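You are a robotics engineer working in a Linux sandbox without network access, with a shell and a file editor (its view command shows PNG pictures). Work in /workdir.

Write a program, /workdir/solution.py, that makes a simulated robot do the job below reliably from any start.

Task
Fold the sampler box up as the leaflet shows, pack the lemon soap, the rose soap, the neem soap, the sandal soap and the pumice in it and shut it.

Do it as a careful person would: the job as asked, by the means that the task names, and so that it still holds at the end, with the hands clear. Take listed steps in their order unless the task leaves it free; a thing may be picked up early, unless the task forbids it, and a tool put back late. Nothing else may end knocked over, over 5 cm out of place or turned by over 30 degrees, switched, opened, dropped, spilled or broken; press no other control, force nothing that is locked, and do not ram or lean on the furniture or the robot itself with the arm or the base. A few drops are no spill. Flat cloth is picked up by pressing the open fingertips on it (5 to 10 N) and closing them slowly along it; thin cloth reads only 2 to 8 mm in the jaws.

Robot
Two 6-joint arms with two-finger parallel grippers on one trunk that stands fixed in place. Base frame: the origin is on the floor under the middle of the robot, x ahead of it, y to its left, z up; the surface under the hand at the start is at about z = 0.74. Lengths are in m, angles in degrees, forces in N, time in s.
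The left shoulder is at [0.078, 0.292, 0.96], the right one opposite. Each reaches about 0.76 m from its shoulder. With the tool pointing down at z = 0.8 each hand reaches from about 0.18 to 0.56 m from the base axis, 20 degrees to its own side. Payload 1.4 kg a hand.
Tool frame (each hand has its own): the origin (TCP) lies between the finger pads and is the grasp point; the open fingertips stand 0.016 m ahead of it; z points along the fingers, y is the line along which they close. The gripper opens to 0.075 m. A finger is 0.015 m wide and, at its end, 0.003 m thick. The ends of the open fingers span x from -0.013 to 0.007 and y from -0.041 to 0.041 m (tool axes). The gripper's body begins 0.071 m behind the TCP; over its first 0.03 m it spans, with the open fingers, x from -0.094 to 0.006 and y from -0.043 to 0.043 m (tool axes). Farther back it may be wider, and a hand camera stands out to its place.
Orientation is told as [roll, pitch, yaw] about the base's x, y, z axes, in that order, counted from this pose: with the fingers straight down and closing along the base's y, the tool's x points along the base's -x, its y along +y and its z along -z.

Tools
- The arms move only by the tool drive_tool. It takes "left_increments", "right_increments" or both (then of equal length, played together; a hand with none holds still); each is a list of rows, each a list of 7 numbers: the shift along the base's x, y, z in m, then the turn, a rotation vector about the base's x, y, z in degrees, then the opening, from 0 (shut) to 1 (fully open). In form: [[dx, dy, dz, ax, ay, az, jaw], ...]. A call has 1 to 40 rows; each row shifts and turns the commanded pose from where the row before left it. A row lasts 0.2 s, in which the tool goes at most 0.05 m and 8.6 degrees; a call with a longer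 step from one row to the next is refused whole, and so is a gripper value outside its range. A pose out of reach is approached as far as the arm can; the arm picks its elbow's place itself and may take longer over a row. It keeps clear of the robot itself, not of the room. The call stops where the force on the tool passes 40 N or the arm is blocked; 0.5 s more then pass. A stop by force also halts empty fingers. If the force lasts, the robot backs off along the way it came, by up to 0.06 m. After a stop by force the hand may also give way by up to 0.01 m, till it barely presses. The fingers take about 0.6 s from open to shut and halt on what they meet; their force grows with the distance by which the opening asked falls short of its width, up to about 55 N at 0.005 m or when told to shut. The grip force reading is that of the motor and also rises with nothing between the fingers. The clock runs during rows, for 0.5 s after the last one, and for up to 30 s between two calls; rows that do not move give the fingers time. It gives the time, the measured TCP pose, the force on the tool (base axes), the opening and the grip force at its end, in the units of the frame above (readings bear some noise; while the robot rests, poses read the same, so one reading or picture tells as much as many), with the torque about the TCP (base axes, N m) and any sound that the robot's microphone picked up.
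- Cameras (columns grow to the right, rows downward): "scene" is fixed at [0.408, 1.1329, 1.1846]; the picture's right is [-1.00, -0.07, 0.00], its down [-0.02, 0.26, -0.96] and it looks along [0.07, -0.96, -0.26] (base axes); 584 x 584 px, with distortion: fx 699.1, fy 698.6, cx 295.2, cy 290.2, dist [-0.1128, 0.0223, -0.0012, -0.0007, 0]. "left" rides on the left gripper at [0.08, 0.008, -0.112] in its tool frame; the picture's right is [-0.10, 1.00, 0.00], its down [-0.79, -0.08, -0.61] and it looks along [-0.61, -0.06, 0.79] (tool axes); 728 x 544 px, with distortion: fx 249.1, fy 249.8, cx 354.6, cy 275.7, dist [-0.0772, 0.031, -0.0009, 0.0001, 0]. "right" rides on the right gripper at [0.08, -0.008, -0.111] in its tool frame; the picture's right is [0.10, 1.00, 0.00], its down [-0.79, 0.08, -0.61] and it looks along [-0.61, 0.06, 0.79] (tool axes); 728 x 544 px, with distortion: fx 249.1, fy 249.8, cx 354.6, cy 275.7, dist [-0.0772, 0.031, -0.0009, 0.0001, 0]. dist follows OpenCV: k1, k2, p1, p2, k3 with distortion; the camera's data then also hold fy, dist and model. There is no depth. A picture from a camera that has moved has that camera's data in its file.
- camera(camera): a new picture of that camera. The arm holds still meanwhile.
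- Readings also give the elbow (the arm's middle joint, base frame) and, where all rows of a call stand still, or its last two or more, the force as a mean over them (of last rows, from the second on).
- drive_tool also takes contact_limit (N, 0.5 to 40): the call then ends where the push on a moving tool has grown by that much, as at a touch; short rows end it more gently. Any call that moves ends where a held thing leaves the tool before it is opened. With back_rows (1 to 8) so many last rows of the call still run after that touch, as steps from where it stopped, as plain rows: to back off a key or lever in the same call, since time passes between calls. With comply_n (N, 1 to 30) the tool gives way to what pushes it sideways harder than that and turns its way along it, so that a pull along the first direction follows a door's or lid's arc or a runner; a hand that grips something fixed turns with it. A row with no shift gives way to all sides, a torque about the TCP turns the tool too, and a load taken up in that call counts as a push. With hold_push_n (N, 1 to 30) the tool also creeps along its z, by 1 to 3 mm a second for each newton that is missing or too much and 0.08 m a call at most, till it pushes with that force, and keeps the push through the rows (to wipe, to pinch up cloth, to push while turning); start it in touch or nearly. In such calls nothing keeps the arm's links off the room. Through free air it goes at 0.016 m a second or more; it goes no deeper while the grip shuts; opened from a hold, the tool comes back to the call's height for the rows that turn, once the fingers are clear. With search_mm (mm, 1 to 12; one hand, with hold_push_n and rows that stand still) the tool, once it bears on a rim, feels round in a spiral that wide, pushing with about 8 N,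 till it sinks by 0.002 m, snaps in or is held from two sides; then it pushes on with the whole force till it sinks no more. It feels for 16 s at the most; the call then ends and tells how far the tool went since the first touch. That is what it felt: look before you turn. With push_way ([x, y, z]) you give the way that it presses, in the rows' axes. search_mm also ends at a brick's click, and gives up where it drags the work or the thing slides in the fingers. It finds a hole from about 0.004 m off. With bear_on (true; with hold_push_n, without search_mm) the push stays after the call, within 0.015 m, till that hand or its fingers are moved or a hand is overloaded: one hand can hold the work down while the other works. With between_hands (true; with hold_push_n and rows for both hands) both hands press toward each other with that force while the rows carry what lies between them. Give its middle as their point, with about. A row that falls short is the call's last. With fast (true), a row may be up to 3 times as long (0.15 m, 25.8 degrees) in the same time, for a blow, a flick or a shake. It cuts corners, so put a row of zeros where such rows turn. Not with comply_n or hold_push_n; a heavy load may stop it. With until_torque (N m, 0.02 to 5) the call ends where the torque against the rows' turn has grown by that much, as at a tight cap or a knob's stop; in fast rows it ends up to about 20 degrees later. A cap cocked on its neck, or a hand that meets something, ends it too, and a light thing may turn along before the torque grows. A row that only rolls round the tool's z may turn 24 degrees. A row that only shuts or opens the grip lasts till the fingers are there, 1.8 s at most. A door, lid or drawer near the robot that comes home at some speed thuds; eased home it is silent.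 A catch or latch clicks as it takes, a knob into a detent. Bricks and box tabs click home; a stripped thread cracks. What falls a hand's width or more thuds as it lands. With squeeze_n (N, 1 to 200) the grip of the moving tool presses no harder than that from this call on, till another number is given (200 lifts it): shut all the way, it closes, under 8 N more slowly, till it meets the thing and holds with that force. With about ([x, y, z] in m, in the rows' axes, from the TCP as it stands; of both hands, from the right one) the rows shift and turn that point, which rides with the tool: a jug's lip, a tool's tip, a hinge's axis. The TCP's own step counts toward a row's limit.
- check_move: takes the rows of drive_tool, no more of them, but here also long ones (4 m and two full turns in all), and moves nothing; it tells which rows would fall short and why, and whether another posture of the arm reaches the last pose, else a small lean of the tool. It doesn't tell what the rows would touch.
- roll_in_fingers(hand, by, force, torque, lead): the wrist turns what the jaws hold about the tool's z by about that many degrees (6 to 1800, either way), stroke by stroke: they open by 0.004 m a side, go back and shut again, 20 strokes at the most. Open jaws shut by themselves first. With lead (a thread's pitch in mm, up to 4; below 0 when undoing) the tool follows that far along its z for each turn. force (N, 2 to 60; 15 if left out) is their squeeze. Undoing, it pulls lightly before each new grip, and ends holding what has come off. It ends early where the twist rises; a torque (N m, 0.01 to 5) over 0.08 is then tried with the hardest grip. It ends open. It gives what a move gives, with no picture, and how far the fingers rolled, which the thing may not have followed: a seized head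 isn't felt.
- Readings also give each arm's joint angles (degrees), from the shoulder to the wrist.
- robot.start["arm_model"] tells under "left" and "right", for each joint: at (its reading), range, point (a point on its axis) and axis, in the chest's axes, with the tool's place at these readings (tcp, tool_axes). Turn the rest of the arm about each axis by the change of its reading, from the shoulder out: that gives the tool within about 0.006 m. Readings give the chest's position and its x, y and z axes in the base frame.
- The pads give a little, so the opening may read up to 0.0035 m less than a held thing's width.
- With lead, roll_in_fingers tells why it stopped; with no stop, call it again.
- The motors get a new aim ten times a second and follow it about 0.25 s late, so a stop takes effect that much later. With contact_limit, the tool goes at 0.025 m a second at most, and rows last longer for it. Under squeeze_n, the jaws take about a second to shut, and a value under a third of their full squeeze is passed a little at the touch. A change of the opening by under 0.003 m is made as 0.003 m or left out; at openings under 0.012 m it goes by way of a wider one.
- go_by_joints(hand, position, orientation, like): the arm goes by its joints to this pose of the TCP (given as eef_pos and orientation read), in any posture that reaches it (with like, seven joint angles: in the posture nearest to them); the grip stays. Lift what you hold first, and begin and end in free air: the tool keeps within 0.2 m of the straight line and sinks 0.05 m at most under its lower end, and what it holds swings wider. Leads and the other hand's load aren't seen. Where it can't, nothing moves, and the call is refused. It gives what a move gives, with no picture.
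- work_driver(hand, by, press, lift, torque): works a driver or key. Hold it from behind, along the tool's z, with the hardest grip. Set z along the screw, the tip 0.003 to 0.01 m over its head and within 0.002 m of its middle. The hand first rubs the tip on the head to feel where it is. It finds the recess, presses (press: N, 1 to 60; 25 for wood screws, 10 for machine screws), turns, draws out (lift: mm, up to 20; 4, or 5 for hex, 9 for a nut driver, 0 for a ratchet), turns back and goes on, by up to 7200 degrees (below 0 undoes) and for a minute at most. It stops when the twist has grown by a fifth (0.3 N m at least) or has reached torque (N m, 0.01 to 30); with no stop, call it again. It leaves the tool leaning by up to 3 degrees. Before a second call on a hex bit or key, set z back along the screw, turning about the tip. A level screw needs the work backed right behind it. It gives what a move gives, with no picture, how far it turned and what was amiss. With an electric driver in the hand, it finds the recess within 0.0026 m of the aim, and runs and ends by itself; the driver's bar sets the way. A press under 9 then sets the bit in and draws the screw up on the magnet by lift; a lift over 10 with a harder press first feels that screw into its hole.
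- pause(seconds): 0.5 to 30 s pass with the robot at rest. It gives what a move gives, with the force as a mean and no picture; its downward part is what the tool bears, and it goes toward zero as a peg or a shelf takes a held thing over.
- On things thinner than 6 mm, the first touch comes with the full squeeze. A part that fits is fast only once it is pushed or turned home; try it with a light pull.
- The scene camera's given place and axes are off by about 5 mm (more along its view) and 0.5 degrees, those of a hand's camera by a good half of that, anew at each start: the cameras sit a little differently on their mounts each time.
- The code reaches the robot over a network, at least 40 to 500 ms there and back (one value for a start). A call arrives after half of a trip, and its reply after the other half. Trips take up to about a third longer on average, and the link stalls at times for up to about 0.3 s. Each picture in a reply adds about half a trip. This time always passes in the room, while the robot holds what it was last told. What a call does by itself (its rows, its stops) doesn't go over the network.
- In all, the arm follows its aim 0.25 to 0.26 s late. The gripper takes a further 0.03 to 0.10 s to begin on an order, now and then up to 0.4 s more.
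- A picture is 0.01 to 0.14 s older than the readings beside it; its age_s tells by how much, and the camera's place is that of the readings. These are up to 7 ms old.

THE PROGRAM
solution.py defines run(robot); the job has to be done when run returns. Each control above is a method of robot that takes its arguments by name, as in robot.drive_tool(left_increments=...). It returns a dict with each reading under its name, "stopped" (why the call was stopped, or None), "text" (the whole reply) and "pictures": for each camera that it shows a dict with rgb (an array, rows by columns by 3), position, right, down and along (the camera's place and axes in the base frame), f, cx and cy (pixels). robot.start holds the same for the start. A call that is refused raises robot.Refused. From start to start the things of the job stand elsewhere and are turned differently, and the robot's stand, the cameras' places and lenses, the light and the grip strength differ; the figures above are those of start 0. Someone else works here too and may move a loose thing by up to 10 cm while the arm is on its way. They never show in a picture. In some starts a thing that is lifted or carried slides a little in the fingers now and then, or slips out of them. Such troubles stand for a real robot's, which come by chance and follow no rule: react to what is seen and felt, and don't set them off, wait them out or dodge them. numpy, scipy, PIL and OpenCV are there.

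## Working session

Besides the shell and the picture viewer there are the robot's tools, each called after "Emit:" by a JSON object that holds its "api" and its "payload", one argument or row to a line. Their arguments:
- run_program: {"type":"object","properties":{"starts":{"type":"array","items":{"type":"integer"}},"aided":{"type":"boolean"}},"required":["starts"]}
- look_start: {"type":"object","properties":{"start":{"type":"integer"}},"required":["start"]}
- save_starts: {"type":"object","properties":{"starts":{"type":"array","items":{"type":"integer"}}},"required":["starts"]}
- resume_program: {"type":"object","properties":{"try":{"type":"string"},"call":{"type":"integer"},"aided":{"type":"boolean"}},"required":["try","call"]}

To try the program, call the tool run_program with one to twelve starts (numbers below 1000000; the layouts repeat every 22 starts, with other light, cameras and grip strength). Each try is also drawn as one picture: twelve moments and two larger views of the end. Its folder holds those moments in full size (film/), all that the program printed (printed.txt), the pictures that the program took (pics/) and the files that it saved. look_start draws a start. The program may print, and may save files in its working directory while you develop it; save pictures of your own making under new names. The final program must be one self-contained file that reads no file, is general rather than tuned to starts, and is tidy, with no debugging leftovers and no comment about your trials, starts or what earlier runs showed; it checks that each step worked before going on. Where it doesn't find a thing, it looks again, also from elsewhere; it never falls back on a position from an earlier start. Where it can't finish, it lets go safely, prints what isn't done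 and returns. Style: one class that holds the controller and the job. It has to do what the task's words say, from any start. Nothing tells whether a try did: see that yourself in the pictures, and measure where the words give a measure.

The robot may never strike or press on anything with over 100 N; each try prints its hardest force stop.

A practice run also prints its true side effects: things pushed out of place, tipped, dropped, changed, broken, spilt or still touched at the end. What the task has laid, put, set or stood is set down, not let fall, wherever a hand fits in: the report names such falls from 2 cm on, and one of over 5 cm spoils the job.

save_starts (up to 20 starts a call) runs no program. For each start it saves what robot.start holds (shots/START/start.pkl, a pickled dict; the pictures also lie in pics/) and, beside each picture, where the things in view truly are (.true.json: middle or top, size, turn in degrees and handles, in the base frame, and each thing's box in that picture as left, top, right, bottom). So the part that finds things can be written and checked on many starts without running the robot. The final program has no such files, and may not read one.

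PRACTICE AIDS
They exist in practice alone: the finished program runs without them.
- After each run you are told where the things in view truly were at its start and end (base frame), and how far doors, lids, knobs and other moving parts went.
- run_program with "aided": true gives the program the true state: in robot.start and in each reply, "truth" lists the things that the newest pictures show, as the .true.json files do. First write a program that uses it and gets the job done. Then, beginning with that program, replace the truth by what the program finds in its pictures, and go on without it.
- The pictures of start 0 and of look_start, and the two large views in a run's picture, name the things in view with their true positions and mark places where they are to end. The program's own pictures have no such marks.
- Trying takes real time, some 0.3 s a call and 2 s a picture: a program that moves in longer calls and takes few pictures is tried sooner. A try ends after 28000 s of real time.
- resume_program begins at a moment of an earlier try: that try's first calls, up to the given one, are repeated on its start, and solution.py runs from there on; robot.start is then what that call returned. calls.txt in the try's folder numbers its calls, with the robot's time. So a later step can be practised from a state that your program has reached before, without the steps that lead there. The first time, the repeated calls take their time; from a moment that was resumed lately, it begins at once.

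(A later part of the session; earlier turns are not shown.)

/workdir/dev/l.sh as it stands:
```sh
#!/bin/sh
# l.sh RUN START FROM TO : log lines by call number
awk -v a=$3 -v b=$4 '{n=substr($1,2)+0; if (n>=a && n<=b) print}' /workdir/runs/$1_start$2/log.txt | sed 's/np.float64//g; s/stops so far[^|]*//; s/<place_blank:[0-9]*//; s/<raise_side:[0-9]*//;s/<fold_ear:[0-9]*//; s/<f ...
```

```bash
cd /workdir && cat prog/a_geo.py; cat dev/harness.py
```

```text
"""Folds the sampler box as the leaflet shows, packs the four soaps and the pumice in it and shuts it.

Lengths are in mm, angles in degrees, forces in N; z counts from the table. A side s is +1 (left) or -1 (right),
for the hands as for the box. The box's axes start in the middle of its base: u toward the lid, v to the left.
"""
import math
from collections import namedtuple
from contextlib import suppress
from types import SimpleNamespace

import cv2
import numpy as np
from scipy.linalg import block_diag
from scipy.optimize import minimize, nnls
from scipy.spatial.transform import Rotation

TABLE = np.array([0, 0, 740.0])
SIDES = (1, -1)
HAND = {1: 'left', -1: 'right'}
EX, EY, EZ = np.eye(3)
DOWN = np.diag([-1.0, 1.0, -1.0])


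# ---------------------------------------------------------------- turns and solids

def cs(a):
    return math.cos(math.radians(a)), math.sin(math.radians(a))


def Rx(a):
    c, s = cs(a)
    return np.array([[1, 0, 0], [0, c, -s], [0, s, c]])


def Ry(a):
    c, s = cs(a)
    return np.array([[c, 0, s], [0, 1, 0], [-s, 0, c]])


def Rz(a):
    c, s = cs(a)
    return np.array([[c, -s, 0], [s, c, 0], [0, 0, 1]])


def turn(vector):
    return cv2.Rodrigues(np.radians(np.asarray(vector, float)))[0]


def turn_of(R):
    return Rotation.from_matrix(R).as_rotvec(degrees=True)


def wrap(a, period=360):
    return (a + period / 2) % period - period / 2


def unit(v):
    return v / (np.linalg.norm(v, axis=-1, keepdims=True) + 1e-12)


def vec(*a):
    return np.array(a, float)


def cuboid(xs, ys, zs):
    return np.array([[x, y, z] for x in xs for y in ys for z in zs], float)


def rod(a, b, radius):
    u = unit(np.cross(np.subtract(b, a), [0.3, 0.5, 0.81]))
    v = unit(np.cross(np.subtract(b, a), u))
    return np.array([end + radius * (cs(t)[0] * u + cs(t)[1] * v) for end in (a, b) for t in range(0, 360, 45)])


def gap(A, B):
    """Distance between the convex hulls of two sets of points."""
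    middle = A.mean(0)
    M = np.zeros((5, len(A) + len(B)))
    M[:3] = np.vstack([A - middle, middle - B]).T
    M[3, :len(A)] = M[4, len(A):] = 1e5
    return np.linalg.norm(M[:3] @ nnls(M, vec(0, 0, 0, 1e5, 1e5), maxiter=2000)[0])


def clearance(solids, others, enough):
    """Least distance between two lists of convex solids, or 'enough' where it is more."""
    if not solids or not others:
        return enough
    (lo, hi), (lo2, hi2) = [[np.array([f(p, 0) for p in ps]) for f in (np.min, np.max)] for ps in (solids, others)]
    apart = np.linalg.norm(np.maximum(0, np.maximum(lo[:, None] - hi2, lo2 - hi[:, None])), axis=2)
    for k in np.argsort(apart, axis=None):
        i, j = divmod(k, len(others))
        if apart[i, j] >= enough or enough < 0.5:
            break
        enough = min(enough, gap(solids[i], others[j]))
    return enough


# ---------------------------------------------------------------- the arms

JOINT_LOW, JOINT_HIGH = vec(-148, -88, 2, -88, 2, -118), vec(173, 118, 175, 88, 178, 118)
JOINT_STIFFNESS = vec(320, 380, 300, 20, 15, 10) * 1000
FLANGE_TO_TCP = vec(44, 0, 166.3)
TIP = vec(0, 0, 16)
PAD = vec(-2, 0, 16)
FINGER = [(16, -8, 4, 2.5), (-8, -28, 5, 6.5), (-28, -46, 6, 15), (-40, -58, 6, 20), (-56, -94, 6, 24)]
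GRIPPER = [cuboid((-96, 8), (-43, 43), (-62, -92)), rod((-44, 0, -92), (-44, 0, -195), 31),
           cuboid((-15, 75), (-10, 10), (-112, -124)), cuboid((72, 102), (-18, 18), (-103, -133))]
WRIST_MOTOR = rod((-100, 0, 0), (30, 0, 0), 32)
WRIST_LINK = cuboid((-35, 35), (-35, 35), (-30, 60))
FOREARM = cuboid((-88, -32), (-30, 30), (30, 245))
BEAM = cuboid((-200, 155), (-500, 500), (32, 113))


def chain(s, q):
    """The place and the axes of each of an arm's six joints."""
    base, R1 = vec(60, 300 * s, 220), Rz(-s * q[0])
    shoulder, R2 = base + 20 * R1[:, 0], R1 @ Ry(q[1])
    elbow, R3 = shoulder + 264 * R2[:, 2], R2 @ Ry(q[2])
    wrist, R4 = elbow + R3 @ vec(-60, 0, 245), R3 @ Ry(q[3])
    flange, R5 = wrist + 74 * R4[:, 2], R4 @ Rx(s * (90 - q[4]))
    return np.array([base, shoulder, elbow, wrist, flange, flange]), [R1, R2, R3, R4, R5, R5 @ Rz(-s * q[5])]


def forward(s, q):
    places, axes = chain(s, q)
    return places[5] + axes[5] @ FLANGE_TO_TCP, axes[5]


def inverse(s, p, R):
    """The joint angles for a pose, and how many degrees they keep from their limits (below 0: out of reach)."""
    w = p - R @ FLANGE_TO_TCP - vec(60, 300 * s, 220)
    heading = math.degrees(math.atan2(w[1], w[0]))
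    M = Rz(-heading) @ R
    sway = -math.degrees(math.asin(max(-1, min(1, M[1, 2]))))
    pitch = math.degrees(math.atan2(M[0, 2], M[2, 2])) % 360
    N = (Ry(pitch) @ Rx(sway)).T @ M
    roll = math.degrees(math.atan2(N[1, 0], N[0, 0]))
    out, up = math.hypot(w[0], w[1]) - 20 - 74 * cs(pitch)[1], w[2] - 74 * cs(pitch)[0]
    upper, lower = 264, math.hypot(60, 245)
    k = (out * out + up * up - upper * upper - lower * lower) / (2 * upper * lower)
    bend = math.acos(max(-1, min(1, k)))
    q2 = math.degrees(math.atan2(out, up) - math.atan2(lower * math.sin(bend), upper + lower * math.cos(bend)))
    q3 = math.degrees(bend + math.atan2(60, 245))
    q = vec(-s * heading, q2, q3, pitch - q2 - q3, 90 - s * sway, -s * roll)
    stretch = math.degrees(bend) - 15 if k < 1 else -15 - 300 * (k - 1)
    return q, min((q - JOINT_LOW).min(), (JOINT_HIGH - q).min(), stretch)


def jacobian(s, q, point):
    """The shift of a point of the tool, per radian of each joint, and each joint's axis."""
    places, (R1, _, _, R4, _, R6) = chain(s, q)
    axes = np.array([-s * EZ, R1[:, 1], R1[:, 1], R1[:, 1], -s * R4[:, 0], -s * R6[:, 2]])
    return np.cross(axes, places[5] + R6 @ (FLANGE_TO_TCP + point) - places), axes


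def error_modes(s, q):
    """How the tool's true pose may differ from its reading: joint offsets, the arm's and the tool's mounting."""
    p, R = forward(s, q)
    shifts, axes = jacobian(s, q, np.zeros(3))
    joints = np.c_[np.radians(shifts), axes] * vec(1.5, 1.5, 1.5, 4, 4, 4)[:, None]
    lean = np.c_[np.radians(np.cross([EX, EY], p - vec(60, 300 * s, 180))), [EX, EY]] * 0.7
    return np.vstack([joints, lean, 8 * np.eye(3, 6), block_diag(R.T, 0.4 * R.T)]).T


def finger_solids(jaw):
    solids = []
    for s in SIDES:
        for pair in zip(FINGER, FINGER[1:]):
            solids.append(np.array([[x, s * (jaw / 2 + y), z] for z, a, b, t in pair for x in (a, b) for y in (0, t)]))
        solids.append(cuboid((-94, 6), (s * jaw / 2, s * (jaw / 2 + 24)), (-56, -72)))
    return solids


def finger_points(jaw, sides=SIDES, length=72):
    """Points along the edges of the fingers, from their tips."""
    zs = np.arange(16, 16 - length - 1, -2.0)
    table = np.array(FINGER[::-1])
    a, b, t = [np.interp(zs, table[:, 0], column) for column in table.T[1:]]
    return np.vstack([np.c_[x, s * (jaw / 2 + y), zs - 16] for s in sides for x in (a, b) for y in (0 * t, t)])


def foremost(points, direction):
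    """The point that leads in a direction, evened out where several do."""
    along = points @ direction
    weight = np.exp((along - along.max()) / 0.8)
    return weight @ points / weight.sum()


def lowest_tip(R):
    """The point of the shut fingertips that meets a level top first."""
    return TIP + foremost(finger_points(0, length=0), -R[2])


def arm_solids(s, q, p, R, jaw):
    """The gripper at pose p, R and the links of its arm."""
    places, axes = chain(s, q)
    links = [places[4] + WRIST_MOTOR @ axes[3].T, places[3] + WRIST_LINK @ axes[3].T, places[2] + FOREARM @ axes[2].T]
    return [p + part @ R.T for part in finger_solids(jaw) + GRIPPER] + links


def upright(lean=0, pitch=0, yaw=0):
    """Fingers down, closing along v; the hand leans to the left by lean and toward the lid by pitch."""
    return Ry(pitch) @ Rx(-lean) @ Rz(yaw) @ DOWN


def sideways(s, lean, pitch=0):
    """Fingers down, closing along u, camera outward; the hand leans out to its own side."""
    return upright(s * lean, pitch, -90 * s)


# ---------------------------------------------------------------- the box

def mirrored(half):
    return half + [(u, -v) for u, v in half[::-1]]


def cut_blank():
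    """Each panel: its parent, a point of its crease, the way from there into the panel, its flat outline."""
    panels = {
        'base': (None, (0, 0), (0, 0), mirrored([(-64.5, 81.5), (64.5, 81.5)])),
        'front': ('base', (-64.5, 0), (-1, 0), mirrored([(-113.6, 83), (-64.5, 83)])),
        'top': ('front', (-113.6, 0), (-1, 0), mirrored([(-120.2, 79.3), (-113.6, 79.3)])),
        'inner': ('top', (-120.2, 0), (-1, 0),
                  mirrored([(-166, 28), (-169, 29), (-169, 62), (-166, 63), (-166, 76.5), (-120.2, 79.3)])),
        'back': ('base', (64.5, 0), (1, 0), mirrored([(64.5, 82), (113.7, 82)])),
        'lid': ('back', (113.7, 0), (1, 0), mirrored([(113.7, 77), (232.9, 77)])),
        'flap': ('lid', (232.9, 0), (1, 0), mirrored([(232.9, 71.5), (273, 60)]))}
    side = [(-61, 81.5), (-61, 130.5), (61, 130.5), (61, 81.5)]
    ears = {-1: [(-119.5, 85.5), (-119.5, 119), (-100, 129), (-61, 129), (-61, 85.5)],
            1: [(61, 85.5), (61, 128), (97.5, 128), (117, 118), (117, 85.5)]}
    wing = [(119, 77), (122, 87), (129, 96), (139, 104), (151, 111), (164, 117.3), (210, 117.3), (225, 77)]
    for s in SIDES:
        panels['side', s] = ('base', (0, s * 81.5), (0, s), [(u, s * v) for u, v in side[::s]])
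        for end, ear in ears.items():
            panels['ear', s, end] = (('side', s), (end * 61, 0), (end, 0), [(u, s * v) for u, v in ear[::s]])
        panels['wing', s] = ('lid', (0, s * 77), (0, s), [(u, s * v) for u, v in wing[::s]])
    keys = list(panels)
    return keys, [SimpleNamespace(parent=keys.index(parent or 'base'), crease=vec(*at, 1.5),
                                  axis=vec(way[1], -way[0], 0), outline=np.array(outline, float))
                  for parent, at, way, outline in panels.values()]


def carried_by():
    """Tells for panel i and crease k whether folding k moves i."""
    moves = np.eye(len(PANELS), dtype=bool)
    for i, panel in enumerate(PANELS):
        moves[i] |= moves[panel.parent]
    return moves


def edge_samples():
    """Points along the panels' edges, halfway through the card; cut tells a cut edge from a crease."""
    rows = []
    for i, panel in enumerate(PANELS):
        creases = [p for k, p in enumerate(PANELS) if k and (k == i or p.parent == i)]
        for a, b in zip(panel.outline, np.roll(panel.outline, -1, 0)):
            length, along = np.linalg.norm(b - a), unit(b - a)
            cut = not any(abs(np.cross(p.axis, vec(*a, 1.5) - p.crease)[2]) + abs(np.cross(p.axis, vec(*along, 0))[2])
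                          < 0.01 for p in creases)
            if length > 8:
                for d in np.linspace(2.5, length - 2.5, int(length / 5) + 1):
                    rows.append([i, cut, length, *(a + d * along), 1.5, *along, 0, -along[1], along[0], 0])
    rows = np.array(rows)
    return SimpleNamespace(panel=rows[:, 0].astype(int), cut=rows[:, 1] > 0, length=rows[:, 2],
                           point=rows[:, 3:6], along=rows[:, 6:9], out=rows[:, 9:12])


def bounding_planes():
    """Each panel as twelve planes: a point p lies inside where normal . p <= offset for all of them."""
    planes = []
    for panel in PANELS:
        hull = cv2.convexHull(panel.outline.astype(np.float32))[:, 0].astype(float)
        along = unit(np.roll(hull, -1, 0) - hull)
        rows = [[t[1], -t[0], 0, t[1] * p[0] - t[0] * p[1]] for p, t in zip(hull, along)] + [[0, 0, 1, 3]]
        planes.append(rows + [[0, 0, -1, 0]] * (12 - len(rows)))
    planes = np.array(planes)
    return planes[..., :3], planes[..., 3]


FOLDS, PANELS = cut_blank()
CARRIED = carried_by()
EDGES = edge_samples()
NORMALS, OFFSETS = bounding_planes()
SLABS = [np.array([[u, v, z] for u, v in panel.outline for z in (0, 3)]) for panel in PANELS]


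def panel_frames(state):
    """Axes and origins that take each flat panel to its place. state: x, y, z, roll, pitch, heading, the folds."""
    axes, origins = [Rz(state[5]) @ Ry(state[4]) @ Rx(state[3])], [state[:3]]
    for panel, angle in zip(PANELS[1:], state[6:]):
        R = axes[panel.parent] @ turn(panel.axis * angle)
        origins.append(origins[panel.parent] + (axes[panel.parent] - R) @ panel.crease)
        axes.append(R)
    return np.array(axes), np.array(origins)


def box_solids(state):
    return [origin + slab @ R.T for slab, R, origin in zip(SLABS, *panel_frames(state))]


def first_hit(frames, eye, points):
    """How far toward each point (1: at the point) a ray from the eye first meets the card; inf where it doesn't."""
    axes, origins = frames
    normals = NORMALS @ axes.transpose(0, 2, 1)
    room = (OFFSETS - (normals @ (eye - origins)[:, :, None])[..., 0]).astype(np.float32)
    rate = normals.astype(np.float32) @ (points - eye).T.astype(np.float32) + np.float32(1e-9)
    t = room[:, :, None] / rate
    enter, leave = np.where(rate < 0, t, 0).max(1), np.where(rate > 0, t, np.inf).min(1)
    return np.where(enter < leave, enter, np.inf).min(0)


def lid_frame(back, lid, tipped=0):
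    """The lid's crease and axes in the box's axes, with the tray tipped over its front edge."""
    edge = vec(-66, 0, 1.5)
    crease = vec(64.5, 0, 1.5) + 49.2 * Ry(-back)[:, 0]
    return edge + Ry(-tipped) @ (crease - edge), Ry(-tipped - back - lid)




# ================================================================ development harness
import pickle, time, sys, glob, traceback, os
AB = ['', 'F', 'T', 'I', 'B', 'L', 'P', 'sl', 'fl', 'bl', 'wl', 'sr', 'fr', 'br', 'wr']
TN = {'front wall': 'front', 'wall top': 'top', 'inner wall': 'inner', 'back wall': 'back', 'lid': 'lid', 'lid flap': 'flap'}
for _s in SIDES: TN.update({f'{HAND[_s]} side': ('side', _s), f'{HAND[_s]} front ear': ('ear', _s, -1), f'{HAND[_s]} back ear': ('ear', _s, 1), f'{HAND[_s]} lid wing': ('wing', _s)})
class Stop(BaseException): pass
import types; sys.modules['sol'] = types.ModuleType('sol'); sys.modules['sol'].Goal = Goal; sys.modules['sol'].Way = Way; Goal.__module__ = Way.__module__ = 'sol'
class Dev(BoxFolder):
    def __init__(self, robot):
        super().__init__(robot); self.n = 0; self.T = {}; self.tb = None; self.ts = {}; self.np = 0; self.fresh = set(); self.note(robot.start)
        if RESUME and robot.start.get("clock", 0) > 5:
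            self.__dict__.update(pickle.load(open(glob.glob(f'/workdir/runs/{RESUME[0]}*')[0] + f'/ck/{RESUME[1]}.pkl', 'rb'))); self.np = self.j = 0
        self.out = open('log.txt', 'w', buffering=1); os.makedirs('ck', exist_ok=True); os.makedirs('lk', exist_ok=True)
    def say(self, *a): print(f"#{self.n} t{self.reading.get('clock', 0):.0f}", *a, file=self.out)
    def note(self, r):
        self.fresh = set()
        for t in r.get('truth') or []:
            n = t['name'].replace('sampler box ', '')
            if n in TN: self.T[AB[FOLDS.index(TN[n])]] = t['now']; self.fresh.add(AB[FOLDS.index(TN[n])])
            elif n == 'sampler box': self.tb = t
            elif n in SOAPS: self.ts[n] = t
    def truth(self, est=False):
        s = ''
        if self.tb:
            c = np.array(self.tb['centre'][:2]) * 1000; h = wrap(self.tb['yaw'] + 90)
            s = f"[{c[0]:.0f},{c[1]:.0f},{h:.0f}" + (f" t{self.tb['tilt']}" if self.tb.get('tilt') else '') + (f" e{self.state[0] - c[0]:+.0f},{self.state[1] - c[1]:+.0f},{wrap(self.state[5] - h):+.1f}" if est else '') + ']'
        for k, a in enumerate(AB):
            if not a: continue
            t, e, sg = self.T.get(a, 0), self.state[5 + k], math.sqrt(self.spread[5 + k, 5 + k])
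            if getattr(self, 'locked', 0) and a not in 'B L P wl wr'.split(): continue
            if est and (abs(t) > 1.5 or abs(e) > 1.5): s += f" {a}{t:.0f}{'' if a in self.fresh else '~'}" + (f"({e:.0f}{'?' * (sg > 4.01)})" if abs(e - t) > 3 or sg > 4.01 else '')
            elif abs(t) > 1.5 and a in self.fresh: s += f" {a}{t:.0f}"
        return s
    def where(self):
        f = sys._getframe(2); w = []
        while f:
            if f.f_code.co_name not in ('call', 'move', 'run', 'achieve', 'logged', 'placed', 'experiment', 'travel', 'rise', 'work', '<lambda>', '<listcomp>', '<module>', 'look', 'picture', 'pause') and f.f_code.co_filename == run.__code__.co_filename: w.append(f'{f.f_code.co_name}:{f.f_lineno - f.f_code.co_firstlineno}')
            f = f.f_back
        return '<'.join(w[:2])
    def call(self, tool, **a):
        r = super().call(tool, **a); self.n += 1; self.note(r)
        extra = ' | '.join(l for l in r['text'].split('\n') if l and not l.startswith(('left_', 'right_', 'chest', 'clock', 'left joints', 'right joints', 'truth')))
        if tool == 'camera': self.np += 1; self.pic = r['pictures'][a['camera']]
        else:
            hs = [s for s in SIDES if HAND[s] + '_increments' in a]; F = lambda v: ','.join('%.0f' % x for x in v)
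            self.say(self.where(), *[f"{HAND[s][0]}@{F(self.tip(s))} w{self.width(s):.1f} F{F(self.axes.T @ r[HAND[s] + '_wrist_force'])}" for s in hs], self.truth(), '!' + extra[:260] if extra or r['stopped'] else '')
        return r
    def picture(self, s):
        snap = pickle.dumps({k: v for k, v in self.__dict__.items() if k in ('state', 'spread', 'visited', 'mounts', 'origin', 'axes', 'soaps', 'held', 'T', 'tb', 'ts', 'goal')})
        v = super().picture(s); self.lastview = v
        pickle.dump(dict(s=s, snap=snap, read={k: x for k, x in self.reading.items() if k not in ('pictures', 'truth')}, pic={k: x for k, x in self.pic.items() if k != 'rgb'}, T=self.T, tb=self.tb, ts=self.ts, where=self.where(), png=cv2.imencode('.png', np.asarray(self.pic['rgb'])[..., ::-1])[1]), open(f'lk/{self.n:04d}.pkl', 'wb'))
        return v
    def look(self, s):
        t0 = time.process_time(); v = super().look(s); w = self.lastview.fit
        self.say(self.where(), 'LOOK', HAND.get(s, 'scene'), 'ok' if v else 'LOST', f'{w.hits.sum():.0f}/{w.shown.sum():.0f} s{w.surprise:.0f} {time.process_time() - t0:.1f}s', self.truth(True)); return v
    def achieve(self, what, done, act, tries=4):
        self.k = getattr(self, 'k', 0); self.j = getattr(self, 'j', 0) + 1
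        if self.j <= self.k: return
        if what.startswith(getattr(experiment, 'stop', '@')): raise Stop
        def logged():
            self.check(); self.say('=====', what, self.truth(True))
            try: act()
            except Exception as e: self.say('TROUBLE', repr(e)); self.troubles = getattr(self, 'troubles', 0) + 1; raise
        super().achieve(what, done, logged, min(tries, getattr(experiment, 'tries', 99)) if tries == 4 else tries); self.k = self.j
    def spot(self, s, name):
        o = super().spot(s, name); t = self.ts.get(name); w = self.lastview.fit
        self.say(self.where(), 'SPOT', name, f'box {w.hits.sum():.0f}/{w.shown.sum():.0f}', o and f'm{o.match:.2f} {o.place[:2].round()} {o.yaw:.0f} h{o.size[2]:.0f}', t and f"true {np.round(np.array(t['centre']) * 1000 - TABLE)} {wrap(t['yaw'], 180):.0f}", self.packed.get(name, ''), self.truth(True)); return o
    def map_table(self, views):
        super().map_table(views); self.say('MAP', f'near {self.near_edge:.0f} left {self.left_edge:.0f} y {self.work_y}', [self.stage_x(k, self.work_y) for k in ('walls', 'front', 'lid')], self.in_the_way(self.work_y), len(self.soaps))
    def check(self):
        pickle.dump({k: ({a: b for a, b in v.items() if a != 'pictures'} if k == 'reading' else v) for k, v in self.__dict__.items() if k not in ('robot', 'out', 'pic', 'lastview', 'j', 'recent') and not callable(v)}, open(f'ck/{self.n}.pkl', 'wb'))
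def run(robot):
    D = Dev(robot)
    try: experiment(D)
    except Stop: pass
    except Exception: D.say('EXC', traceback.format_exc()); print(traceback.format_exc()[-300:])
    D.check(); D.say('END', D.truth(True))
```

```bash
cd /workdir && W=190 X='park\|inspect:4\|hold' dev/l.sh 086 5 443 475; grep -n "def close" -A75 dev/lid.py | head -130
```

```text
#443 seek:6<find_soaps:3 SPOT sandal soap box 203/224 m0.79 [387. -81.] 0 h18 true [392. -86.  12.] 0 (25, -43, False) [367,-42,-1 e-4,+2,+0.8] B40~ L18 P58 wl101~ wr103
#443 ===== shut the lid [367,-42,-1 e-4,+2,+0.8] B40~ L18 P58 wl101~ wr103
#445 approach:2<shut_lid:31 l@168,113,187 w0.0 F-2,-0,-0 [367,-42,-1] B40 L18 P58 wl101 wr103 
#446 approach:4<shut_lid:31 LOOK left ok 195/199 s2 0.1s [367,-42,-1 e-4,+2,+0.8] B40 L18 P58 wl101 wr103
#447 shut_lid:33 l@166,14,168 w0.0 F-2,1,-1 [367,-42,-1] B40 L18 P58 wl101 wr103 
#448 shut_lid:34 l@-48,12,128 w0.0 F-0,-1,-0 [367,-42,-1] L46 P69 wl101 wr103 
#449 approach:2<shut_lid:37 r@65,-155,113 w0.0 F-1,1,-1 [367,-42,-1] B40 wr103 
#450 approach:4<shut_lid:37 LOOK right ok 215/251 s4 0.3s [367,-42,-1 e-5,+1,+2.2] B40(93) L46~(87) P69~(55) wl101~ wr103
#451 shut_lid:38 r@35,-57,84 w0.0 F0,0,0 [367,-42,-1] B40 L18 wr103 
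#452 servo:2<shut_lid:39 r@25,-58,73 w0.0 F-1,1,2 [367,-42,-1] B40 L18 wr103 
#453 servo:5<shut_lid:39 r@32,-54,78 w0.0 F-1,0,0 [367,-42,-1] B40 L18 wr103 
#454 shut_lid:40 l@-35,24,126 w61.8 F-1,0,0 [367,-42,-1] B40 L18 wr103 
#455 shut_lid:42 LOOK left ok 165/234 s7 0.4s [367,-42,-1 e-5,+0,+0.7] B40(97) L18(88) P69~(56) wl101~(101?) wr103(104?)
#456 shut_lid:43 l@-35,23,104 w61.8 F-0,0,1 [367,-42,-1] B40 wr103 
#457 shut_lid:44 l@-37,24,94 w61.8 F0,-1,1 [367,-42,-1] B40 wr103 
#458 shut_lid:45 r@88,16,41 w0.0 F0,0,0 [367,-42,-1] B35 L16 wl101 
#459 shut_lid:46 r@70,15,38 w0.0 F0,-0,-1 [367,-42,-1] B35 L16 
#460 servo:2<shut_lid:50 l@-20,26,86 w45.1 F-0,-1,1 r@59,14,38 w0.0 F2,-0,-1 [367,-42,-1] B35 L16 
#461 servo:5<shut_lid:50 l@-27,21,86 w45.1 F1,-0,-1 r@68,17,41 w0.0 F-3,0,0 [367,-42,-1] B35 L16 
#462 shut_lid:52 l@-29,29,63 w45.1 F-1,1,-0 r@59,14,38 w0.0 F1,1,-0 [367,-42,-1] B35 L16 
#463 shut_lid:54 l@-40,27,60 w50.7 F-0,1,1 r@66,15,41 w0.0 F-1,-1,0 [358,-41,2] B35 L16 
#464 shut_lid:56 l@-44,28,54 w60.7 F-2,2,0 [349,-39,4] B36 L16 
#465 shut_lid:57 [349,-39,4] B36 L16 
#466 shut_lid:58 r@89,15,40 w0.0 F-3,-1,1 [349,-39,4] B32 L15 wr102 
#467 shut_lid:59 l@-44,24,71 w60.7 F0,-0,-0 [349,-39,5] B32 L15 wr102 
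#468 shut_lid:60 l@-43,23,140 w60.7 F-1,0,-1 [349,-39,5] B32 L15 P52 wl101 wr102 
#469 shut_lid:61 r@89,15,128 w0.0 F-1,1,-1 [349,-39,5] B33 L14 P51 wl101 wr100 
#472 inspect:5<shut_lid:63 LOOK left ok 138/141 s15 0.2s [349,-39,5 e-4,+1,-0.3] B33(88?) L14(88?) P51~(85?) wl101(101?) wr100~(104?)
#475 inspect:5<shut_lid:63 LOOK right ok 117/138 s1 0.2s [349,-39,5 e-4,+1,-0.2] B33(88?) L14~(88?) P51~(85?) wl101~(101?) wr100(104?)
106:    def close(self, s):
107-        h, g = NAME[s], NAME[-s]; self.frame(); b0, l0, g0 = self.ang('back wall'), self.ang('lid'), self.ang('lid flap')
108-        def F(b, l, gam, f=0, pitch=0, r=26, gap=0, tilt=35):
109-            o, L = lidT(b, l); T = L @ Ry(-gam); nn = T[:, 2]; R = side_ori(s, tilt, pitch); P = np.vstack([finger_pts(1, 0), finger_pts(-1, 0)]); P = P[P[:, 2] > -1] @ R.T
110-            return (o + L @ [119.2, 0, 0] + T @ [r, 0, -1.5 - gap - (P @ nn).max()], R, 0, TIP0, list(f * nn))
111-        a = F(b0, l0, g0, gap=10, pitch=-10); self.home(h, a[0] + [0, s * 110, 20], a[1], 0); self.mv({h: [a]})
112-        for k in ((55, 32, g0 + 3, 0.5, -10), (72, 40, g0 + 8, 0.9, -10), (78, 55, g0 + 12, 1.1, -10)): self.mv({h: [F(*k)]}, step=0.008)
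113-        S = lambda u, z=38, f=0: ([u, 0, z], side_ori(-s, 30, 3), 0, TIP0, [-f, 0, 0]); self.frame()
114-        self.home(g, [100, -s * 130, 90], S(0)[1], 0); self.mv({g: [S(95, 70), S(84)]}, False); self.cam('scene')
115-        for k, u, f in (((86, 58, 74, 1.3, -12), 73, 0.8), ((88, 61, 88, 2.4, -15), 71, 2), ((89, 64, 102, 3.4, -15), 70.5, 3.2), ((89, 71, 103, 3.4, -18), 70.5, 3.2), ((89, 77, 101, 3.2, -20), 70.5, 3)):
116-            self.mv({h: [F(*k)], g: [S(u, f=f)]}, step=0.004)
117-        self.cam('scene'); P = lambda u, z, f=0: ([u, 0, z], side_ori(s, 30, -10), 0, TIP0, [0, 0, -f])
118-        self.mv({h: [F(89, 77, 101, 0, -20, gap=10)], g: [S(70.5, f=1)]}, step=0.004); self.mv({h: [P(-70, 100), P(-38, 100)]}); self.mv({h: [P(-38, 80), P(-42, 56, 3), P(-42, 54, 8)]}, step=0.005); print(self.sounds())
119-        self.mv({h: [P(-42, 58), P(-42, 110)], g: [S(76), S(90)]}, step=0.01); self.mv({h: [([-42, s * 200, 130], P(0, 0)[1], 0, TIP0)], g: [([90, -s * 200, 130], S(0)[1], 0, TIP0)]}); self.pause(5); self.terse = 0; self.seenlid()
120-    def press(self, s, F, al=60, s0=62, v=46):
121-        h = NAME[s]; o, L = F; R = Ry(90) @ side_ori(s, al)
122-        def W(v, n, w, f=(0, 0)): return (o + L @ [s0, s * v, n], L @ R, w / 75, np.array([-0.005, np.sign(R[2, 1]) * w / 2000, 0.016]), list(L @ [0, s * f[0], f[1]]))
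123-        def A(g, w=0, r=28, f=2, over=0):
124-            c, n = cs(g); return W(77 + r * c + 1.5 * n, r * n - 1.5 * c + over * c, w, (-f * n, f * c))
125-        self.mv({h: [W(125, 22, 55), W(99, 22, 55)]}, False)
126-        self.mv({h: [A(62, 55, over=6), A(75, 55, over=8), A(90, 55), A(105, 55, f=3), A(120, 50, f=3), W(55, 22, 42, (-3, 0)), W(v, 20, 36, (-2, 0))]}, step=0.006)
127-        self.mv({h: [W(v, 14, 22), W(v, 4, 0)]}, step=0.004, squeeze_n=200); self.pause(4); print('   w', self.r[h + '_gripper_width'])
128-        self.mv({h: [W(v + 2, 14, 19), W(50, 20, 35), A(125, 45, f=0)]}, step=0.004); self.mv({h: [A(g, 50, f=0) for g in (115, 105, 95, 85)]}, step=0.003); self.mv({h: [W(100, 28, 55)]})
129:    def close(self, s):
130-        h, g = NAME[s], NAME[-s]; self.frame(); b0, l0, g0 = self.ang('back wall'), self.ang('lid'), self.ang('lid flap'); T0 = np.vstack([finger_pts(1, 0), finger_pts(-1, 0)]); T0 = T0[T0[:, 2] > -1]
131-        def F(b, l, gam, f=0, pitch=-10, r=27, gap=0, tilt=45):
132-            o, L = lidT(b, l); T = L @ Ry(-gam); nn = T[:, 2]; R = side_ori(s, tilt, pitch)
133-            return (o + L @ [119.2, s * 10, 0] + T @ [r, 0, -1.5 - gap - (T0 @ R.T @ nn).max()], R, 0, TIP0, list(f * nn))
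134-        def G(b, l, f=0, gap=0, r=45, ft=0):
135-            o, L = lidT(b, l); nn = L[:, 2]; R = side_ori(-s, 48, -3)
136-            return (o + L @ [r, -s * 14, -1.5 - gap - (T0 @ R.T @ nn).max()], R, 0, TIP0, list(f * nn + ft * L[:, 0]))
137-        S = lambda u, z, f=0: ([u, s * 10, z], side_ori(s, 45, -12), 0, TIP0, [f, 0, 0])
138-        a = F(b0, l0, g0, gap=10); self.home(h, a[0] + [0, s * 110, 20], a[1], 0); self.mv({h: [a]})
139-        self.mv({h: [F(b0 + (82 - b0) * t, l0 + (54 - l0) * t, g0 + 9 * min(1, 3 * t), 1.1 * min(1, 3 * t)) for t in np.linspace(0, 1, 9)]}, step=0.012)
140-        a = G(84, 52, gap=12); self.home(g, a[0] + [20, -s * 110, 20], a[1], 0); self.mv({g: [a, G(84, 54, 1)]}, step=0.02); self.cam('scene')
141-        self.mv({g: [G(88, 64, 2.5, ft=0.8)]}, step=0.005); a = F(84, 54, 65, gap=10); self.mv({h: [a, S(-95, 110), S(-92, 60)]}); self.cam(h)
142-        self.mv({h: [S(-70, 60, 1.5)]}, step=0.006); self.mv({h: [S(-55.5, 58, 2.6)], g: [G(88, 65, 3.3, ft=1.2)]}, step=0.004); self.cam(h)
143-        self.mv({g: [G(89, 72, 4.5, ft=1.2)]}, step=0.003); self.mv({g: [G(89, 79, 5, ft=1.2)]}, step=0.003); self.cam('scene')
144-        P = lambda u, z, f=0: ([u, s * 10, z], side_ori(s, 45, -12), 0, TIP0, [0, 0, -f])
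145-        self.mv({h: [S(-70, 60), P(-70, 90), P(-42, 88)]}, step=0.015); self.mv({h: [P(-42, 76), P(-44, 57, 3), P(-44, 54.5, 8)], g: [G(89, 80, 3), G(90, 89, 2)]}, step=0.005); print(self.sounds()); self.pause(4)
146-        self.mv({g: [G(90, 89, gap=30)]}, step=0.01); self.mv({h: [P(-44, 58), P(-44, 110)]}, step=0.008); self.mv({h: [([-42, s * 200, 130], P(0, 0)[1], 0, TIP0)], g: [([30, -s * 200, 130], G(90, 90)[1], 0, TIP0)]}); self.terse = 0; self.pause(10); self.seenlid()
147-    def servo(self, paths, n=2, tol=1.0, cap=12, **k):
148-        self.bias = getattr(self, 'bias', {}); B = lambda h, w: (np.array(w[0]) + self.bias.get(h, 0),) + tuple(w[1:])
149-        self.mv({h: [B(h, w) for w in ws] for h, ws in paths.items()}, **k)
150-        for i in range(n):
151-            e = {h: np.array(ws[-1][0]) - self.tip(h, ws[-1][3]) for h, ws in paths.items()}; print('      err', {h[0]: np.round(v, 1) for h, v in e.items()})
152-            if max(np.abs(v).max() for v in e.values()) < tol: break
153-            for h in e: self.bias[h] = np.clip(self.bias.get(h, 0) + e[h] * [1.1, 1, 0.8], -cap, cap)
154-            self.mv({h: [B(h, ws[-1])] for h, ws in paths.items()}, **k)
155:    def close(self, s):
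156-        h, g = NAME[s], NAME[-s]; self.frame(); b0, l0, g0 = self.ang('back wall'), self.ang('lid'), self.ang('lid flap'); T0 = np.vstack([finger_pts(1, 0), finger_pts(-1, 0)]); T0 = T0[T0[:, 2] > -1]
157-        def sup(R, nn): P = T0 @ R.T; k = np.exp((P @ nn - (P @ nn).max()) / 0.7); return k @ P / k.sum() * [1, 0, 1]
158-        def F(b, l, gam, f=0, pitch=-12, r=30, gap=0, tilt=45):
159-            o, L = lidT(b, l); T = L @ Ry(-gam); nn = T[:, 2]; R = side_ori(s, tilt, pitch)
160-            return (o + L @ [119.2, s * 12, 0] + T @ [r, 0, -1.5 - gap] - sup(R, nn), R, 0, TIP0, list(f * nn))
161-        def G(b, l, f=0, gap=0, r=42, ft=0):
162-            o, L = lidT(b, l); nn = L[:, 2]; R = side_ori(-s, 48, -3)
163-            return (o + L @ [r, -s * 42, -1.5 - gap] - sup(R, nn), R, 0, TIP0, list(f * nn + ft * L[:, 0]))
164-        a = F(b0, l0, g0, gap=10); self.home(h, a[0] + [0, s * 110, 20], a[1], 0); self.mv({h: [a]})
165-        self.mv({h: [F(b0 + (89 - b0) * t, l0 + (47 - l0) * t, g0 + 9 * min(1, 3 * t), 1.1 * min(1, 3 * t), r=28) for t in np.linspace(0, 1, 9)]}, step=0.012)
166-        a = G(89, 46, gap=12); self.home(g, a[0] + [20, -s * 110, 20], a[1], 0); self.mv({g: [a, G(89, 47, 0.5)]}, step=0.02)
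167-        def K(l, gam, f=(0, 0), r=27, sr=78, up=0, more=0, b=89, A=None):
168-            o, L = lidT(b, l); B = o + L @ [sr, 0, -1.5]; A = o + L @ ([119.2, 0, 0] + Ry(-gam) @ [r, 0, -1.5]) if A is None else np.array(A); d = B - A; w = np.linalg.norm(d)
169-            return ((A + B) / 2 + [0, s * 20, up], side_ori(s, 45, -np.degrees(np.arctan2(d[2], d[0]))), min(1, w / 75), np.array([0.004, 0, 0.016]), [f[0], 0, -f[1]])
170-        S = lambda u, z=38, f=0: (np.array([u, s * 20, z]), side_ori(-s, 35, 3), 0, TIP0, [-f, 0, 0])
171-        self.servo({g: [G(89, 54, 2.3), G(89, 61, 2.4)]}, step=0.008, n=1); self.mv({h: [F(89, 47, 65, gap=10), K(63, 56, up=30), K(63, 56, up=8)]}); self.mv({h: [K(63, 56, (-0.5, 1))]}, step=0.004); self.bias = {}
172-        self.mv({g: [G(89, 61, gap=12), S(92, 75), S(84)]}); self.mv({g: [S(72, f=0.5)]}, step=0.006); self.cam(h)
173-        self.servo({h: [K(63, 68, (0.2, 1)), K(64, 80, (1, 1)), K(64, 92, (2, 1)), K(65, 105, (3.2, 1))], g: [S(71, f=f) for f in (0.8, 1.4, 2.3, 3.3)]}, step=0.004, n=1); self.cam(h)
174-        self.mv({h: [K(69, 105, (3.2, 1.5)), K(73, 103, (3.2, 1.5)), K(78, 0, (3.2, 3), A=(-54, 0, 55))], g: [S(71, f=3.3)]}, step=0.003); self.cam(h); self.bias = {}
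175-        self.mv({h: [K(80, 0, (1.5, 3.5), A=(-58, 0, 55)), K(82, 0, (0, 3.5), A=(-63, 0, 55))], g: [S(71, f=1.5)]}, step=0.0015); self.mv({h: [K(86, 0, (0, 3), A=(-69, 0, 55)), K(90, 0, (0, 4), A=(-73, 0, 53)), K(90, 0, (0, 8), A=(-73, 0, 53))]}, step=0.003); print(self.sounds()); self.pause(6); self.cam(h)
176-        self.mv({g: [S(74), S(90)]}, step=0.005); self.mv({h: [K(l, 0, A=(-74, 0, z)) for l, z in ((90, 53), (86, 60), (80, 70))]}, step=0.003); self.mv({h: [K(80, 0, A=(-74, 0, 70), up=70)]}); self.terse = 0; self.pause(10); self.seenlid()
```

```bash
cd /workdir; ls runs | tail -30 | tr '\n' ' '
```

```text
078_start10 078_start21 078_start7 079_start0 079_start10 079_start21 079_start7 080_start10 080_start12 080_start7 081_start10 081_start12 081_start21 081_start7 082_start10 082_start12 082_start7 083_start10 083_start12 083_start21 083_start7 084_start7 085_start12 085_start2 085_start5 085_start7 086_start11 086_start12 086_start13 086_start5 
```

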